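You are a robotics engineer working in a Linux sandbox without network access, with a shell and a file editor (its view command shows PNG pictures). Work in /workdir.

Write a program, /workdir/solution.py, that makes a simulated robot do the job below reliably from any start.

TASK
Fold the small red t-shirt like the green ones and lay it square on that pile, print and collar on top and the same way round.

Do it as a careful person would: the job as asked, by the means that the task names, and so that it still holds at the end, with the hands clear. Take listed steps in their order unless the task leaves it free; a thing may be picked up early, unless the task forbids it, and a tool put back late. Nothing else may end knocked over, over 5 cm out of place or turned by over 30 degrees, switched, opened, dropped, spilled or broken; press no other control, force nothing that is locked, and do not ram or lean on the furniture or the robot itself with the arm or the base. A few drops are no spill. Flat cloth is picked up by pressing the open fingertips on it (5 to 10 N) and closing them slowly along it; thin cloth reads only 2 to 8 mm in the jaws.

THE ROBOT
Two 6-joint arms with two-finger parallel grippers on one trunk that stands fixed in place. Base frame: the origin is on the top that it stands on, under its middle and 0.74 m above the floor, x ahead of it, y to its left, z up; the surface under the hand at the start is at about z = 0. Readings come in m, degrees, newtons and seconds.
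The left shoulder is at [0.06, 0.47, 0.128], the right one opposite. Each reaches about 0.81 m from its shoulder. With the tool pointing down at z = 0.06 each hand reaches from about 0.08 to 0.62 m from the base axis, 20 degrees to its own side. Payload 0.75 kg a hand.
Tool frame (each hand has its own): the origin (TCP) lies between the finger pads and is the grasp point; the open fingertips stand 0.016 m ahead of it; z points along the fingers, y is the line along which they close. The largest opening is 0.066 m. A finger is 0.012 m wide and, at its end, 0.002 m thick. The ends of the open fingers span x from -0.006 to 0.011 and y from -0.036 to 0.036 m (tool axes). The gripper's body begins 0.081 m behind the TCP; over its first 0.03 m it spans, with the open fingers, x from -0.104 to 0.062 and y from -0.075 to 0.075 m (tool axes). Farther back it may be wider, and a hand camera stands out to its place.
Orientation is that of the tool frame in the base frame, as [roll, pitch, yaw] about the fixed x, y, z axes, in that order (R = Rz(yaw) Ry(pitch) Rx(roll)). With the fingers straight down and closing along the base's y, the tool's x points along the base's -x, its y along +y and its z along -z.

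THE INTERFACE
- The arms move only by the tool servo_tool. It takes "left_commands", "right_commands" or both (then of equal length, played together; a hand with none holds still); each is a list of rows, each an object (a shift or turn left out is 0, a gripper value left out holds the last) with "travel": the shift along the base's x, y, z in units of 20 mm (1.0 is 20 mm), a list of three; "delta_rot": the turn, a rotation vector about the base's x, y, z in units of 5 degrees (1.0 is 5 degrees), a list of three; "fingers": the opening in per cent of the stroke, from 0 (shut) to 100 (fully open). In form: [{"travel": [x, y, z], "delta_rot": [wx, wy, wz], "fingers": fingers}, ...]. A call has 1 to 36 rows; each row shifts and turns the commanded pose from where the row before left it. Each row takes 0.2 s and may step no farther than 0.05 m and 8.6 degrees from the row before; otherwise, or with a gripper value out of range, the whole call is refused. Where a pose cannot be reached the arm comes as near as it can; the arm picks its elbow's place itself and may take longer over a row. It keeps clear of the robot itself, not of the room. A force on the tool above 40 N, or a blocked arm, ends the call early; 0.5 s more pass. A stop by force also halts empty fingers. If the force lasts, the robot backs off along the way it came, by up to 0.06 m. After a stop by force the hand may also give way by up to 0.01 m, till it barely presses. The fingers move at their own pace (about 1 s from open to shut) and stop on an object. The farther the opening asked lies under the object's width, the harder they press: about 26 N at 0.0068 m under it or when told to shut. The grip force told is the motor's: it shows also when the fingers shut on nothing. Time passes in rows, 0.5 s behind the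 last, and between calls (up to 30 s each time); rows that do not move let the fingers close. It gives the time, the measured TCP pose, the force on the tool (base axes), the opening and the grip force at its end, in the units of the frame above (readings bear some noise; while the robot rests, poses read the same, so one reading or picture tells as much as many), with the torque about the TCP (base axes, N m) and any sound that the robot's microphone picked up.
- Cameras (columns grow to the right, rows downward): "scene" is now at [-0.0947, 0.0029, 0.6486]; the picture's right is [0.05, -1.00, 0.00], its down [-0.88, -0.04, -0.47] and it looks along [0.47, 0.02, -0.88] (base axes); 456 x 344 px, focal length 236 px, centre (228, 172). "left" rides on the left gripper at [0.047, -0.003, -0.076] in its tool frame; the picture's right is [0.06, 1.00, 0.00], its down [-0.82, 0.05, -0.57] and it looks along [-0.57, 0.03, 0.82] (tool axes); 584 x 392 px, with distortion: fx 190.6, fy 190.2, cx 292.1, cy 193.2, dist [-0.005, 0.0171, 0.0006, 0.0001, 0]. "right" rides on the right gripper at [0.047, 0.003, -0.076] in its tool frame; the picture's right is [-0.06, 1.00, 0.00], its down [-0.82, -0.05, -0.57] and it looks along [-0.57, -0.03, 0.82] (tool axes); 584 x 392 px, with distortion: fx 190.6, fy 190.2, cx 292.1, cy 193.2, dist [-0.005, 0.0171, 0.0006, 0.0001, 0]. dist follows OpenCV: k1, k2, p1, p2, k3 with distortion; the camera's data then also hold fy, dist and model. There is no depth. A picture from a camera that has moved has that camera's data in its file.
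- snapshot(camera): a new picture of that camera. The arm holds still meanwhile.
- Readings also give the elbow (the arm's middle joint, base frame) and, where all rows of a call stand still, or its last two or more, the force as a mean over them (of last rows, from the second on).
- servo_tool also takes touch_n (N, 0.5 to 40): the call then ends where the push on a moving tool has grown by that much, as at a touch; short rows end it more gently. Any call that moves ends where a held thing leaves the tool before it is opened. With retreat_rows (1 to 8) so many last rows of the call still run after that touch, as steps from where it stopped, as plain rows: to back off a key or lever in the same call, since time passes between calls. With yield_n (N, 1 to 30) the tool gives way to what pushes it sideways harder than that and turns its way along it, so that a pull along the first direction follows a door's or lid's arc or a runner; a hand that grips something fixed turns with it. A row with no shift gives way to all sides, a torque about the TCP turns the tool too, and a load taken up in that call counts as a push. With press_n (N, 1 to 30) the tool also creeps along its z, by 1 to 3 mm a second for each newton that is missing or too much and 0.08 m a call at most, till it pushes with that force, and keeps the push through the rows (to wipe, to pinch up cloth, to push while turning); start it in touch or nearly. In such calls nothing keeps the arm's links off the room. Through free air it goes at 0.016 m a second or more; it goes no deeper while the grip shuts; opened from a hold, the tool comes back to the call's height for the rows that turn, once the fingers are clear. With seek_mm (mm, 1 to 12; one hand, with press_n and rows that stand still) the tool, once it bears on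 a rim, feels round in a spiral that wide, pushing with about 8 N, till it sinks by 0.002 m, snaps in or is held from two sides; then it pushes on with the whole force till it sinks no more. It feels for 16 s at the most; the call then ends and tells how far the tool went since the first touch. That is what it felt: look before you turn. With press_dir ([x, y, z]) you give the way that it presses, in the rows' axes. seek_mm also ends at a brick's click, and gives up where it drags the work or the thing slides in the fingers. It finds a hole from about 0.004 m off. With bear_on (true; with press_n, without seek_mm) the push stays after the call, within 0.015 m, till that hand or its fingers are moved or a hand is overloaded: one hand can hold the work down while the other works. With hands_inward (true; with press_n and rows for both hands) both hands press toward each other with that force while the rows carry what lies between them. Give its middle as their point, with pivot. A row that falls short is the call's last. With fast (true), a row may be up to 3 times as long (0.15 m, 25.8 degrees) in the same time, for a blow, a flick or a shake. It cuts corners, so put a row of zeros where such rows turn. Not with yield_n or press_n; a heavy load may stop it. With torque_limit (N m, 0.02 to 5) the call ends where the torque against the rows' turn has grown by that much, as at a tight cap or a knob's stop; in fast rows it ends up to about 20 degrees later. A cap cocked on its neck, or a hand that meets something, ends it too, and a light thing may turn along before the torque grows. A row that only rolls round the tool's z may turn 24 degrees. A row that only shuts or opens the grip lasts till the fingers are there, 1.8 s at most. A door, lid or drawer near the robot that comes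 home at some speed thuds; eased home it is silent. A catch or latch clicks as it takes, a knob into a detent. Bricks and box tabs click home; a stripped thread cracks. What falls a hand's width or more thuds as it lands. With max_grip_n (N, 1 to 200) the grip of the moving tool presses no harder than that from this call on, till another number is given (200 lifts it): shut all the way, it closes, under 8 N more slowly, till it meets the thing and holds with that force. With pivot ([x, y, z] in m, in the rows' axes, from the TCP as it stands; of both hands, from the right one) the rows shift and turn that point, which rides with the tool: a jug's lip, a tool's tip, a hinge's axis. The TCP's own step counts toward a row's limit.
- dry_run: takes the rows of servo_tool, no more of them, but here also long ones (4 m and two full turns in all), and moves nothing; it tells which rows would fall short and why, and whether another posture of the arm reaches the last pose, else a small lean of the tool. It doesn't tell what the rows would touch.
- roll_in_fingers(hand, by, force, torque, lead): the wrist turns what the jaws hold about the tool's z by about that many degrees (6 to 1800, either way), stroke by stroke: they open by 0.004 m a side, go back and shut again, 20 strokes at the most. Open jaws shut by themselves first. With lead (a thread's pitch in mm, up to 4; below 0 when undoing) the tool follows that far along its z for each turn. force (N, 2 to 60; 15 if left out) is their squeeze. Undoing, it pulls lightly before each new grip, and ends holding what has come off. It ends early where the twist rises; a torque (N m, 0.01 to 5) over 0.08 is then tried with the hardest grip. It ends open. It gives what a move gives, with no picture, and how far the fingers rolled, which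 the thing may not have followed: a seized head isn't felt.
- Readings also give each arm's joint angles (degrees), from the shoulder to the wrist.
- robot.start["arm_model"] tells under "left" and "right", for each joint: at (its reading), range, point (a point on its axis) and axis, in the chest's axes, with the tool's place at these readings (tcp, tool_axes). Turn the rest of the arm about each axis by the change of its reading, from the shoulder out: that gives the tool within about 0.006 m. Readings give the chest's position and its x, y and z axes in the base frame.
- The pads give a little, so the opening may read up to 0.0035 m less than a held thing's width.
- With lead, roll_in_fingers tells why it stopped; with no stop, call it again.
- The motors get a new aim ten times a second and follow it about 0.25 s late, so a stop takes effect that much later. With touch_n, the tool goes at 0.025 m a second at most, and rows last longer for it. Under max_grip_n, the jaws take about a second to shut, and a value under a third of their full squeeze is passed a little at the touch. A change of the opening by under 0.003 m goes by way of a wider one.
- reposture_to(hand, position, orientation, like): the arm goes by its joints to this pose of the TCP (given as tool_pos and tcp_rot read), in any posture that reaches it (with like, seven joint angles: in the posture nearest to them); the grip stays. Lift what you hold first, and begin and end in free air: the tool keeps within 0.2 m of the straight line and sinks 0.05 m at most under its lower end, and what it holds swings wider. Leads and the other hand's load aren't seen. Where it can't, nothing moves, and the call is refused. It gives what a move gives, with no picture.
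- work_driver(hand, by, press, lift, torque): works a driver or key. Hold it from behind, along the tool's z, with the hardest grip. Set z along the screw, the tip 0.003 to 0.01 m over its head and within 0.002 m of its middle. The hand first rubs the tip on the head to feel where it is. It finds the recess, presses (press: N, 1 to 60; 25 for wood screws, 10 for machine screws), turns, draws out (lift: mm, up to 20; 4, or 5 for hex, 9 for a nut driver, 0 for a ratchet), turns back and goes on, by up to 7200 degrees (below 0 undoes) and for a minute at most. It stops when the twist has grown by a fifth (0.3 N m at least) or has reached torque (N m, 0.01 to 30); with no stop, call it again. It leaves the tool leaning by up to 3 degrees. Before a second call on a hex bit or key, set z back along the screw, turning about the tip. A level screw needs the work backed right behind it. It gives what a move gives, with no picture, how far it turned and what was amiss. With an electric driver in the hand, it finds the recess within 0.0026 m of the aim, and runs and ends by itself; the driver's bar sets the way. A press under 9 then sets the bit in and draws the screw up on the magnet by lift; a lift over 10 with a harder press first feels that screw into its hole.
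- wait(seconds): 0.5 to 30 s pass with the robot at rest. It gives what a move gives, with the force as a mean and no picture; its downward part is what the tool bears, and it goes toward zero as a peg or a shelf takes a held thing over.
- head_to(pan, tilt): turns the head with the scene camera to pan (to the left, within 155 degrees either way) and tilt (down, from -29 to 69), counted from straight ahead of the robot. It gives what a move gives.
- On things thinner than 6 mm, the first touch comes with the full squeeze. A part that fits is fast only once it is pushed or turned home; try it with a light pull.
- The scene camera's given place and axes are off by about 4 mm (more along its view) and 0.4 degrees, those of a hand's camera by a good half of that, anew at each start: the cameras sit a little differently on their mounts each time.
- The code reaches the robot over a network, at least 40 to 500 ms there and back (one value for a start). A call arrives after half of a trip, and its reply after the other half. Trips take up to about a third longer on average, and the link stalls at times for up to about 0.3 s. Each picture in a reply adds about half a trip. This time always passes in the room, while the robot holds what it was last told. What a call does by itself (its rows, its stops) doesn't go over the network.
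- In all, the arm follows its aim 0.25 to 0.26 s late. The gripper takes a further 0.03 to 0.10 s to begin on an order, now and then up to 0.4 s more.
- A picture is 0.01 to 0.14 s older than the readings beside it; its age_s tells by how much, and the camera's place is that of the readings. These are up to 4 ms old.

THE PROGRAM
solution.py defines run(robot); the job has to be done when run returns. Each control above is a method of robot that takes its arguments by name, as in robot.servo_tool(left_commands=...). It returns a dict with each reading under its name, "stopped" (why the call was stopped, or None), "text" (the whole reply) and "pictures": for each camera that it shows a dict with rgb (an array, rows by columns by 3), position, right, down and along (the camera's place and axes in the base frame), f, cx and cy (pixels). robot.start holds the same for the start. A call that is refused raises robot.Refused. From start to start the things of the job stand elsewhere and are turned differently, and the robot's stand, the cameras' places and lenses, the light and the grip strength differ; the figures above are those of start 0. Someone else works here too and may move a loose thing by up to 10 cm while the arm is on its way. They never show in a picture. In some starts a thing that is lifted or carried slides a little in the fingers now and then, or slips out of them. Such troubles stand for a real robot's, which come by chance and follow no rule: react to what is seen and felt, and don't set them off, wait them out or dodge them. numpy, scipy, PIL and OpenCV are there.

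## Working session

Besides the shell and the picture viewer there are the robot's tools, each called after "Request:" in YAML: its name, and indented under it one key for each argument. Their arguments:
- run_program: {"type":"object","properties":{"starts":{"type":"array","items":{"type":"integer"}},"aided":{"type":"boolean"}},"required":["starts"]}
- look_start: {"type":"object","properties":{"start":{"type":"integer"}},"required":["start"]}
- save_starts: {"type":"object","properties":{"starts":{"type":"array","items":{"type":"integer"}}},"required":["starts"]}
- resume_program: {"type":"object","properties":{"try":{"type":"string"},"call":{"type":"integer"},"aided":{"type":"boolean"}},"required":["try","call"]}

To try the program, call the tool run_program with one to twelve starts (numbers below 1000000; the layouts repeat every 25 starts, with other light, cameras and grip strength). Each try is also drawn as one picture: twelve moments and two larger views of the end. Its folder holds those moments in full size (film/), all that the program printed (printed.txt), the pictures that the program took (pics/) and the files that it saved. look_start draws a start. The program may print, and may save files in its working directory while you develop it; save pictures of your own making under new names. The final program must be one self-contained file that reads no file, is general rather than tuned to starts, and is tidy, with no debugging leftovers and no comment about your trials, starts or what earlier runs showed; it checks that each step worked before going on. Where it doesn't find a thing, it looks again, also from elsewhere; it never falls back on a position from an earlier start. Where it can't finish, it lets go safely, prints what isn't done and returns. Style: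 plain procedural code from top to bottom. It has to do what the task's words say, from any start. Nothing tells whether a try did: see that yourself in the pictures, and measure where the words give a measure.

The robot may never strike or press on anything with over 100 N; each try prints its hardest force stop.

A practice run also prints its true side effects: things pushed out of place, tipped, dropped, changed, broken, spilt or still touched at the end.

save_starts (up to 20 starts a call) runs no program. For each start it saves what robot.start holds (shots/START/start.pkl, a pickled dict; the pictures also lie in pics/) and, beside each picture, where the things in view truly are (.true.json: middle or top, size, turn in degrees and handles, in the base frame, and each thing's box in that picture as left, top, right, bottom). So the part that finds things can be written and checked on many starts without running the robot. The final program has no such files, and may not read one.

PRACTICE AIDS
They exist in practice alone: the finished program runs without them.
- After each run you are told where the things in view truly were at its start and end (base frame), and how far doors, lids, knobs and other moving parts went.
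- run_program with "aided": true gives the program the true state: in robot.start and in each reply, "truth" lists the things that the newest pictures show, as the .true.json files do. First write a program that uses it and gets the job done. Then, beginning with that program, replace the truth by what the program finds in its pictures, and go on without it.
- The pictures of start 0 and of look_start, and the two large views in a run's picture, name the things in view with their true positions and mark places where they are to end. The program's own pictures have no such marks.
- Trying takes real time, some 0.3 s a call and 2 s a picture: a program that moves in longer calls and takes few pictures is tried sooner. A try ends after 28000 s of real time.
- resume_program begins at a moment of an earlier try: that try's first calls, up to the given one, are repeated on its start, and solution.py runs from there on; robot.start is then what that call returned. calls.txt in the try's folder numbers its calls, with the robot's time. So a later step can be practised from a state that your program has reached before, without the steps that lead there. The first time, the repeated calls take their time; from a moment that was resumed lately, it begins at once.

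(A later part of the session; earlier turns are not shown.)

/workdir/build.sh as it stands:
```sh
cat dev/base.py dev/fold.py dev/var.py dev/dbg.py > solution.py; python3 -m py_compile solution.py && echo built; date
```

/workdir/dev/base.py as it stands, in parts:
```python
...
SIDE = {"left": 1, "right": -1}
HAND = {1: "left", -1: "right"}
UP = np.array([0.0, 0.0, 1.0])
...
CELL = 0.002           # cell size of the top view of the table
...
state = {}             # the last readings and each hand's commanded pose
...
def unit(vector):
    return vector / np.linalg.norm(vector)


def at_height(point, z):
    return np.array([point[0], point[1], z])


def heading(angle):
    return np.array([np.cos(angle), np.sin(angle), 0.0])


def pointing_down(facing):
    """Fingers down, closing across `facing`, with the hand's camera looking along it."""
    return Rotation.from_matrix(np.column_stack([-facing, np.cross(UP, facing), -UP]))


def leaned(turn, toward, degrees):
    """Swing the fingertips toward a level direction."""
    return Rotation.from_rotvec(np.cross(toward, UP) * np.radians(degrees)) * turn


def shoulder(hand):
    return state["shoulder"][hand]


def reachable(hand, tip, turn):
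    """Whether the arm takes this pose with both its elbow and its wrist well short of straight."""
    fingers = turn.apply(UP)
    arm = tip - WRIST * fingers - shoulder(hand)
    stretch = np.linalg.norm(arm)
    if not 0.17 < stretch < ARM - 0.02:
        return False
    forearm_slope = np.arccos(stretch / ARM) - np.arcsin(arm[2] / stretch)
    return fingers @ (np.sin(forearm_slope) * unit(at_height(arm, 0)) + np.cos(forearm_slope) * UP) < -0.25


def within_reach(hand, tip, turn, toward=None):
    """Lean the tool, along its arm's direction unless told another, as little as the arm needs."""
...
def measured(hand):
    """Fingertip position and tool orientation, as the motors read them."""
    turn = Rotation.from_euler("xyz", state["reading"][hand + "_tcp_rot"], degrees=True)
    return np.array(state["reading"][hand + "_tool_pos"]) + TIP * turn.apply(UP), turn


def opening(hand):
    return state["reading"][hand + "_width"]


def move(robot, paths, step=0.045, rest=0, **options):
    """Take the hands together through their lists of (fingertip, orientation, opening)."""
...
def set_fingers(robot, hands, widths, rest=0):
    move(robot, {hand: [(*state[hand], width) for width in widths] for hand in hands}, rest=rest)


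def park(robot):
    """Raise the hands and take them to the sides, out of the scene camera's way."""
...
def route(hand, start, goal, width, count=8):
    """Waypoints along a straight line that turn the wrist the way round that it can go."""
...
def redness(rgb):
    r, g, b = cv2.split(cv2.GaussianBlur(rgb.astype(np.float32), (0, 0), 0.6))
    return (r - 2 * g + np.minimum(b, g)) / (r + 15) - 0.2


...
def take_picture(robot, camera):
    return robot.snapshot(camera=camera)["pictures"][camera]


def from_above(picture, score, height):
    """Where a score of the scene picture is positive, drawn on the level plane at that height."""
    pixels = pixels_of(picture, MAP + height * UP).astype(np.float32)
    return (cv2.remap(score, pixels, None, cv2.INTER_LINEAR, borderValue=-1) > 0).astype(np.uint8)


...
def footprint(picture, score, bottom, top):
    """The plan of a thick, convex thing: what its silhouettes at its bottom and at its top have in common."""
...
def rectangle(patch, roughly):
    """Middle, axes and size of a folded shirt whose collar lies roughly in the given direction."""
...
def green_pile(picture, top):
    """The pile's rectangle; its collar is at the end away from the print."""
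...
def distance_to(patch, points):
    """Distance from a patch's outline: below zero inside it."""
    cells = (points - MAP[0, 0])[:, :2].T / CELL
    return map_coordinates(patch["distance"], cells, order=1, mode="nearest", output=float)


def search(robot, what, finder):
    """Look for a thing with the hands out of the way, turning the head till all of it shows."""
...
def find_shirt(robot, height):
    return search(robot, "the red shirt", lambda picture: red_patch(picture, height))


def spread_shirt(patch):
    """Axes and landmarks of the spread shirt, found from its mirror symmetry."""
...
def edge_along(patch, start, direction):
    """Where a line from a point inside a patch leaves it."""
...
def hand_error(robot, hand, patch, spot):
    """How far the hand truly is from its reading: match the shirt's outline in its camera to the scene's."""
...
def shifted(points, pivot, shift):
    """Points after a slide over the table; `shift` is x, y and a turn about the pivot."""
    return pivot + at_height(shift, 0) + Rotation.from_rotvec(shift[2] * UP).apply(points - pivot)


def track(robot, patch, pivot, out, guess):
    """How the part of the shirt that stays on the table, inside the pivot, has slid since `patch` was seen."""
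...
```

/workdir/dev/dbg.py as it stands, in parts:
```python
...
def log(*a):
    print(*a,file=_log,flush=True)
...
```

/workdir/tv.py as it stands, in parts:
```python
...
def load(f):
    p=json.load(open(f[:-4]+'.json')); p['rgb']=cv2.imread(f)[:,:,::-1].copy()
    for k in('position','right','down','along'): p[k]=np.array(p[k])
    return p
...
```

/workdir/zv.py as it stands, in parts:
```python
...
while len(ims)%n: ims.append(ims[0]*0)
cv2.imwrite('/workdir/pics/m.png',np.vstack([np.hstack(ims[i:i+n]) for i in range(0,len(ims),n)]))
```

```bash
cd /workdir; cat > sv.py <<'E'
# side views: sv.py cols run_start ... : right-hand pictures after the last single pinch + final scene/left
import sys,pickle,cv2,numpy as np,re
n=int(sys.argv[1]); W=1600//n; ims=[]
for d in sys.argv[2:]:
    R=pickle.load(open(f'runs/{d}/rec.pkl','rb')); L=open(f'runs/{d}/log.txt').read()
    c0=int(re.findall(r'#(\d+)',L[:L.rindex('PINCH')])[-1])
    row=[]
    for r in R:
        if r[0]>c0 and r[1]=='right': row.append(r[2]['rgb'][::-1,::-1][60:260,170:390])
    row=row[:n-2]
    r=[r for r in R if r[1]=='scene'][-1]; i=r[2]['rgb'].astype(int); m=(i[...,0]>1.9*i[...,1])&(i[...,0]>70)
    y,x=np.median(np.argwhere(m),axis=0).astype(int); row.append(r[2]['rgb'][max(y-50,0):y+50,max(x-55,0):x+55])
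    row.append([r for r in R if r[1]=='left'][-1][2]['rgb'][0:270,143:440])
    while len(row)<n: row.append(row[0]*0)
    ims+=[cv2.resize((255*(i[:,:,::-1]/255)**0.8).astype(np.uint8),(W,W*10//11),interpolation=cv2.INTER_CUBIC) for i in row]
cv2.imwrite('/workdir/pics/m.png',np.vstack([np.hstack(ims[i:i+n]) for i in range(0,len(ims),n)]))
E
python3 sv.py 7 009_start6 010_start6 011_start6; grep -h -E "^(PINCH|hand_err|END)" runs/0{09,10,11}_start6/log.txt
```

```text
hand_error left [ 6.7 -4.1  3.7] [ 6.4 -1.1 -3.6] 0.95 74 [-1.2 -0.3]
PINCH [6.3]
END [0.348 0.368] ang -26.6 {'height': 0.052, 'length': 0.253, 'width': 0.233}
hand_error left [ 8.8 10.  -7.2] [-3.6 -0.9 -1.9] 0.92 46 [0.2 1.5]
PINCH [7.8]
END [0.326 0.453] ang 20.2 {'height': 0.052, 'length': 0.231, 'width': 0.213}
hand_error left [  6.   13.4 -15.3] [-1.4 -1.5 -0.7] 0.68 0 [0. 0.]
PINCH [7.6]
END [0.341 0.428] ang -11.5 {'height': 0.052, 'length': 0.198, 'width': 0.172}
```

View /workdir/pics/m.png

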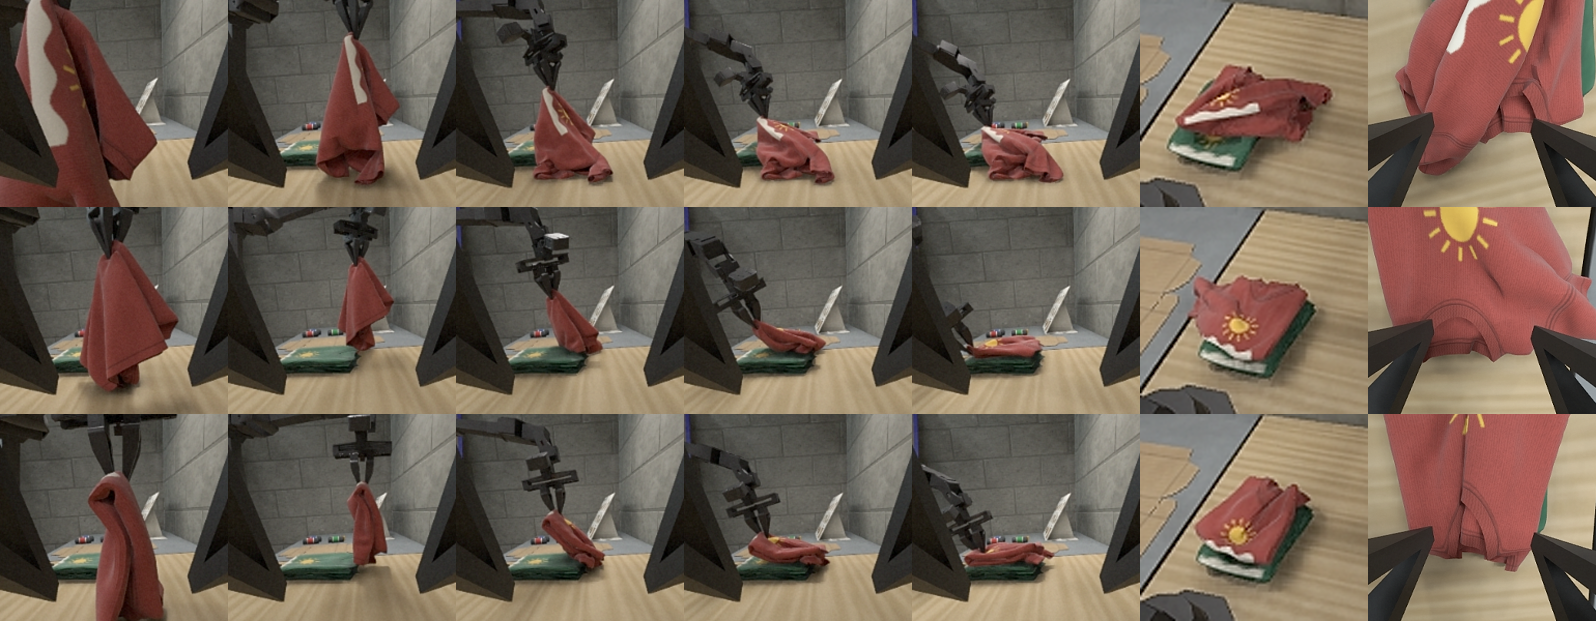

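```bash
cd /workdir && cat > dev/fold.py <<'E'


# ---------------------------------------------------------------- handling the cloth

def bearing(vector):
    return np.arctan2(vector[1], vector[0])


def angle_between(first, second):
    return np.arctan2(np.cross(first, second)[2], first @ second)


def outward_of(hand, point):
    return unit(at_height(point - shoulder(hand), 0))


def travel(robot, goals, width):
    """Take the hands through free air to poses over the cloth."""
    paths = {}
    for hand, (tip, turn) in goals.items():
        paths[hand] = route(hand, state[hand], (at_height(tip, max(tip[2], 0.13)), turn), width)
        paths[hand].append((tip, within_reach(hand, tip, turn), None))
    if not move(robot, paths):
        raise RuntimeError("the way to the shirt is blocked")


def softness(hand):
    """How far the hand gives way upward for each newton: the farther out, the softer the arm."""
    return np.sum(at_height(state[hand][0] - shoulder(hand), 0) ** 2) / 330


def press(robot, goals, force):
    """Set the fingertips on the cloth, and command them lower till they press with this force."""
    move(robot, {hand: [(tip + 0.003 * UP, turn, None)] for hand, (tip, turn) in goals.items()}, step=0.015)
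    for _ in range(8):
        missing = {hand: force - state["reading"][hand + "_contact_force"][2] for hand in goals}
        lower = {hand: [(state[hand][0] - np.clip(missing[hand] * softness(hand), 0.001, 0.005) * UP, state[hand][1], None)]
                 for hand in goals if missing[hand] > 0.25 * force}
        if not lower:
            return
        move(robot, lower)


def slide(robot, spots, pivot, shift, width=0.008):
    """Slide and turn the shirt on the table, with fingertips pressed on it at the given spots."""
    count = 2 + int((np.linalg.norm(shift[:2]) + 0.22 * abs(shift[2])) / 0.025)
    paths = {}
    for hand, spot in spots.items():
        facing = bearing(outward_of(hand, pivot)) - shift[2] / 2
        paths[hand] = []
        for t in np.linspace(0, 1, count + 1):
            point = shifted(spot + 0.025 * min(1, 3 * t) * (spot - pivot), pivot, t * shift)
            turn = pointing_down(heading(facing + t * shift[2]))
            paths[hand].append((point, within_reach(hand, point + 0.02 * outward_of(hand, point), turn)))
    travel(robot, {hand: (path[0][0] + 0.035 * UP, path[0][1]) for hand, path in paths.items()}, width)
    press(robot, {hand: path[0] for hand, path in paths.items()}, 6)
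    for hand, path in paths.items():
        paths[hand] = [(at_height(point, state[hand][0][2] - P["deeper"]), turn, None) for point, turn in path[1:]]
    move(robot, paths, **P["slide"])
    log("SLID")
    move(robot, {hand: [(at_height(state[hand][0], 0.05), state[hand][1], None)] for hand in spots}, step=0.025)


def room_around(picture):
    """A map of distances to whatever is neither bare table nor the red shirt."""
    r, g, b = cv2.split(cv2.GaussianBlur(picture["rgb"].astype(np.float32), (0, 0), 0.8))
    free = from_above(picture, np.minimum(r - 1.15 * b, r - g), 0)
    free = cv2.morphologyEx(free, cv2.MORPH_CLOSE, np.ones((9, 9)))
    return {"distance": CELL * cv2.distanceTransform(free, cv2.DIST_L2, 5)}


def sideways_shift(shirt):
    """The slide that lays the spread shirt across the table where there is room, so that each arm has one end."""
    room = room_around(state["scene"])
    best = None
    for side in (1, -1):
        for offset in np.arange(0.03, 0.125, 0.01):
            shift = at_height(np.array([0.325, side * offset, 0]) - shirt["middle"], angle_between(shirt["along"], heading(side * 1.67)))
            gap = min(distance_to(room, shifted(shirt["outline"], shirt["middle"], t * shift)).min() for t in (0.4, 0.7, 1))
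            cost = -10 * min(gap, 0.03) + 0.3 * np.linalg.norm(shift[:2]) + 0.05 * abs(shift[2]) + abs(offset - 0.06)
            if best is None or cost < best[0]:
                best = (cost, side, shift, gap)
    log("sideways", best[1], best[2].round(3), round(best[3], 3))
    return best[1:3]


def pinch(robot, patch, edges, out, bite, spread, tilt):
    """Pinch up the shirt's edge at each hand's place. Gives the hands' errors, or None if it did not work."""
    goals, errors, facings = {}, {}, {}
    width = bite + 0.008
    for hand, edge in edges.items():
        tip = edge + (width / 2 - bite) * out
        facings[hand] = facing = np.cross(UP, out) * np.sign(np.cross(UP, out) @ outward_of(hand, tip))
        turn = leaned(leaned(pointing_down(facing), facing, spread), -out, tilt[0])
        goals[hand] = (tip, within_reach(hand, tip, turn, facing))
    travel(robot, {hand: (tip - 0.07 * turn.apply(UP), turn) for hand, (tip, turn) in goals.items()}, width)
    for hand, (tip, turn) in goals.items():
        found = hand_error(robot, hand, patch, edges[hand])
        if found is None:
            return None
        errors[hand] = at_height(found[0], 0)
        goals[hand] = (tip - errors[hand], within_reach(hand, tip - errors[hand], found[1].inv() * turn, facings[hand]))
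    press(robot, goals, P["force"])
    for hand in edges: take_picture(robot, hand)
    move(robot, {hand: [(state[hand][0] - 0.002 * t * UP, leaned(state[hand][1], out, (tilt[0] - tilt[1]) * min(1, 1.6 * t)), (1 - t) * width)
                        for t in np.linspace(0, 1, 9)[1:]] for hand in edges}, rest=2)
    if state["reading"]["stopped"]:
        set_fingers(robot, edges, [0], rest=2)
    for hand in edges: take_picture(robot, hand)
    for hand in edges:
        errors[hand][2] = 0.001 - measured(hand)[0][2]
    log("PINCH", [round(opening(hand) * 1000, 1) for hand in edges])
    if min(opening(hand) for hand in edges) < 0.0016:
        set_fingers(robot, edges, [width / 2, width])
        return None
    return errors


def let_go(robot, hands, width=0.03):
    """Open about the lower finger, then draw the fingers out along themselves."""
    paths = {}
    for hand in hands:
        tip, turn = state[hand]
        raised = tip + abs(turn.apply([0, 1, 0])[2]) * width / 2 * UP
        paths[hand] = [(tip + t * (raised - tip), turn, t * width) for t in (0.4, 0.8, 1, 1)]
        for back in (0.015, 0.035, 0.06):
            point = raised - back * turn.apply(UP)
            paths[hand].append((point, within_reach(hand, point, turn), None))
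    move(robot, paths)


def fold_over(robot, patch, edges, crease, out, bite, height, spread, tilt, arc, lay):
    """Pinch an edge, carry it in an arc over the crease, set it down and let go."""
    errors = pinch(robot, patch, edges, out, bite, spread, tilt)
    if errors is None:
        return False
    shift = track(robot, patch, crease, out, at_height(0.005 * out, 0))
    log("nominal", [float(round((edge - crease) @ out - bite, 3)) for edge in edges.values()])
    crease, out = shifted(crease, crease, shift), Rotation.from_rotvec(shift[2] * UP).apply(out)
    paths = {}
    for hand in edges:
        tip, turn = measured(hand)[0] + errors[hand], state[hand][1]
        radius = (tip - crease) @ out
        log("radius", round(radius, 3))
        foot = at_height(tip - radius * out, 0) - errors[hand]
        facing = np.cross(UP, out) * np.sign(np.cross(UP, out) @ outward_of(hand, tip))
        excess = np.degrees(np.arcsin(turn.apply(UP) @ facing)) - spread - 4
        paths[hand] = []
        for t in np.linspace(0, 1, 15)[1:]:
            point = foot + radius * np.cos(t * np.pi) * out + np.hypot(height * min(1, 2 * t), arc * radius * np.sin(t * np.pi)) * UP
            paths[hand].append((point, within_reach(hand, point, leaned(leaned(turn, facing, -t * excess), out, t * lay)), None))
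    held = move(robot, paths)
    log("HELD", held, [round(opening(hand) * 1000, 1) for hand in edges])
    take_picture(robot, "scene")
    let_go(robot, edges)
    return True


def follow(robot, shirt, crease, out, guess=np.zeros(3)):
    """The shirt's axes, brought up to date from the part of it that is still spread."""
    shift = track(robot, shirt, crease, out, guess)
    spin = Rotation.from_rotvec(shift[2] * UP)
    return dict(shirt, hem=shifted(shirt["hem"], crease, shift), along=spin.apply(shirt["along"]), across=spin.apply(shirt["across"]))


def fold_side(robot, patch, shirt, side, width, bias):
    """Fold one side in, with one hand at the cuff and the other at the hem's corner."""
    along, out = shirt["along"], side * shirt["across"]
    collar_side = 1 if along[1] > 0 else -1
    edges = {HAND[collar_side]: edge_along(patch, shirt["hem"] + (shirt["cuff"] - 0.012) * along, out),
             HAND[-collar_side]: edge_along(patch, shirt["hem"] + 0.025 * along, out)}
    return fold_over(robot, patch, edges, shirt["hem"] + 0.2 * along + width / 2 * out, out, P["bite"], 0.016, 0,
                     np.add(P["tilt"], bias), 0.7, 38)


def fold_end(robot, patch, strip, bias):
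    along, across = strip["along"], strip["across"]
    edges = {hand: edge_along(patch, strip["middle"] + 0.067 * side * across, -along) for hand, side in SIDE.items()}
    crease = strip["middle"] + (0.012 if P["mode"] == "V" else -0.006) * along
    return fold_over(robot, patch, edges, crease, -along, 0.032, 0.026, 23, np.add((13, 4), bias), P["endarc"], 15)


def snap(robot):
    take_picture(robot, "scene"); take_picture(robot, "left")


def transfer(robot, pack, pile):
    u, v = P["grip"][0] * pack["length"] / 2, P["grip"][1] * pack["width"] / 2
    out = unit(u * pack["along"] + v * pack["across"])
    ahead = unit(u * pile["along"] + abs(v) * pile["across"])
    bite = P["packbite"]
    edge = edge_along(pack, pack["middle"], out)
    errors = pinch(robot, pack, {"left": edge}, out, bite, 0, (12, 4))
    if errors is None:
        return False
    inner = (edge - pack["middle"]) @ out - bite + 0.005
    hang = inner + np.hypot(u, v)
    tip, turn = measured("left")[0], state["left"][1]
    upright = pointing_down(unit(at_height(turn.apply([-1, 0, 0]), 0)))
    final = Rotation.from_rotvec(angle_between(out if P["mode"] == "V" else -out, ahead) * UP) * upright
    end = pile["middle"] + inner * ahead + (pile["top"] + 0.012) * UP
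    entry = pile["middle"] - np.hypot(u, v) * ahead
    go = lambda path: (move(robot, {"left": [(p, within_reach("left", p, r), None) for p, r in path]}), snap(robot))
    T = lambda n: np.linspace(0, 1, n + 1)[1:]
    if P["mode"] == "V":
        go([(tip + t * (entry - tip) + min(1, 2 * t) * 0.07 * UP, final) for t in T(6)])
        path = [(at_height(entry + t * (end - entry), 0.075 - 0.02 * t), leaned(final, -ahead, 20 * t)) for t in T(15)]
        go(path[:5]); go(path[5:10]); go(path[10:])
    elif P["mode"] == "D":
        top = entry + P["top"][0] * ahead + (hang + P["top"][1]) * UP
        go([(tip + (1 - np.cos(t * np.pi / 2)) * at_height(top - tip, 0) + min(top[2], hang) * np.sin(t * np.pi / 2) * UP
             + max(0, top[2] - hang) * t ** 4 * UP, final) for t in T(14)])
        path = [(top + t * (end - top) + P["bulge"] * np.sin(t * np.pi) * (ahead + UP), leaned(final, -ahead, 50 * t)) for t in T(12)]
        go(path[:4]); go(path[4:8]); go(path[8:])
    else:
        go([(tip - hang * (1 - np.cos(t * np.pi / 2)) * 0.9 * out + (hang + 0.02) * np.sin(t * np.pi / 2) * UP, upright) for t in T(10)])
        start = end - (hang + 0.025) * ahead + (hang + 0.01) * UP
        high = (at_height(state["left"][0], start[2]), upright)
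        move(robot, {"left": route("left", state["left"], high, None, 2) + route("left", high, (start, final), None, 14)})
        path = [(start + t * (end - start) + P["bulge"] * np.sin(t * np.pi) * (ahead + UP), leaned(final, -ahead, 22 * t)) for t in T(15)]
        go(path[:6]); go(path[6:11]); go(path[11:])
    let_go(robot, ["left"], 0.035)
    return True


def find_pack(robot, roughly, base=0):
    pack = search(robot, "the red shirt", lambda picture: footprint(picture, redness(picture["rgb"]), base + 0.004, base + 0.016))
    return dict(pack, **rectangle(pack, roughly))


def run(robot):
    state["reading"] = robot.start
    state["shoulder"] = {hand: np.add(robot.start["chest position"], robot.start["arm_model"][hand]["point"][1])
                         for hand in SIDE}
    for hand in SIDE:
        state[hand] = measured(hand)
    variant(robot)
    if robot.start["clock"] < 1: fold(robot)
    finish(robot)


def fold(robot):
    for attempt in range(4):
        patch = find_shirt(robot, 0.002)
        shirt = flat = spread_shirt(patch)
        side, shift = sideways_shift(flat)
        if abs(shift[0]) < 0.02 and abs(shift[1]) < 0.03 and abs(shift[2]) < 0.14:
            break
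        along, out = flat["along"], side * flat["across"]
        spots = {HAND[side]: flat["hem"] + 0.35 * along + 0.125 * out, HAND[-side]: flat["hem"] + 0.045 * along - 0.125 * out}
        slide(robot, spots, flat["middle"], shift)
    brief("flat", flat)
    side = 1 if flat["across"][0] > 0 else -1
    first_out = side * flat["across"]
    for side in (side, -side):
        for bias in (0, 3, -3):
            done = fold_side(robot, patch, shirt, side, 0.184, bias)
            patch = find_shirt(robot, 0.003)
            if not done or side * flat["across"] @ first_out > 0:
                shirt = follow(robot, flat, flat["middle"] + 0.06 * first_out, first_out)
            if done: break
        else: return
    strip = rectangle(patch, shirt["along"])
    brief("strip", strip)
    collar_side = 1 if strip["along"][1] > 0 else -1
    spots = {HAND[end * collar_side]: strip["middle"] + end * (strip["length"] / 2 - 0.04) * strip["along"] for end in (1, -1)}
    goal = heading(np.pi if P["mode"] == "V" else 0)
    slide(robot, spots, strip["middle"], at_height(np.array([0.37, 0.01, 0]) - strip["middle"], angle_between(strip["along"], goal)))
    for bias in (0, 3, -3):
        patch = find_shirt(robot, 0.005)
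        strip = rectangle(patch, heading(0))
        brief("strip", strip)
        if fold_end(robot, patch, strip, bias): break


def finish(robot):
    pile = search(robot, "the green pile", lambda picture: green_pile(picture, 0.042))
    pack = find_pack(robot, heading(0))
    brief("pack", pack); brief("pile", pile)
    if pack["length"] > 0.27: return
    if P["mode"] != "C":
        place = pile["middle"] + P["place"][0] * pile["along"] + P["place"][1] * pile["across"]
        slide(robot, {"left": pack["middle"]}, pack["middle"], at_height(place - pack["middle"], angle_between(pack["along"], pile["along"])), 0.066)
    for attempt in range(2):
        pack = find_pack(robot, pile["along"])
        brief("pack", pack)
        if transfer(robot, pack, pile): break
    pack = find_pack(robot, pile["along"], 0.042)
    brief("end", pack)
    inspect(robot, pack)
E
cat > dev/var.py <<'E'


P={}
def variant(robot):
    k=int(os.getcwd().split('start')[-1])%25
    P.update(bite=0.032,force=7,tilt=[(10,3),(6,2)][k%2],endarc=[0.5,0.7][k//2%2],packbite=0.032)
    P.update([dict(deeper=0.004,slide={}),dict(deeper=0,slide=dict(press_n=4,press_dir=[0,0,-1]))][k//3%2])
    D=dict(mode='D',grip=(0,-1),place=(0,-0.215))
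    V=dict(mode='V',grip=(-1,1),place=(0.245,-0.22),endarc=0.45,packbite=0.04)
    C=dict(mode='C',grip=(-1,0),packbite=0.025)
    P.update({0:dict(D,top=(0.02,0.01),bulge=0.025),1:V,2:dict(C,bulge=0.0),3:dict(D,top=(0.02,0.01),bulge=0.025),
      4:V,5:dict(D,top=(0.0,0.04),bulge=0.01),6:V,7:dict(D,top=(0.0,0.04),bulge=0.025),8:dict(D,top=(0.02,0.01),bulge=0.025),9:dict(C,bulge=0.02),
      10:dict(C,bulge=0.01),11:dict(D,top=(0.0,0.04),bulge=0.015)}[k])
    log('variant',k,P)
def brief(n,d):
    log(n.upper(),d['middle'][:2].round(3),'ang %.1f'%np.degrees(bearing(d['along'])),{k:round(float(v),3) for k,v in d.items() if np.ndim(v)==0})
def inspect(robot,pack):
    c=pack['middle']; f=pack['along']
    goal=(at_height(c,pack['height']+0.10)+0.075*f,leaned(pointing_down(f),-f,0))
    goal=(goal[0],within_reach('left',*goal))
    move(robot,{'left':route('left',state['left'],goal,0.066)}); take_picture(robot,'left')
    park(robot)
E
sed -i 's/np.cos(forearm_slope) \* UP) < -0.25/np.cos(forearm_slope) * UP) < -0.2/' dev/base.py; sh build.sh
```

```text
built
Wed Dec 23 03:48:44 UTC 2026
```

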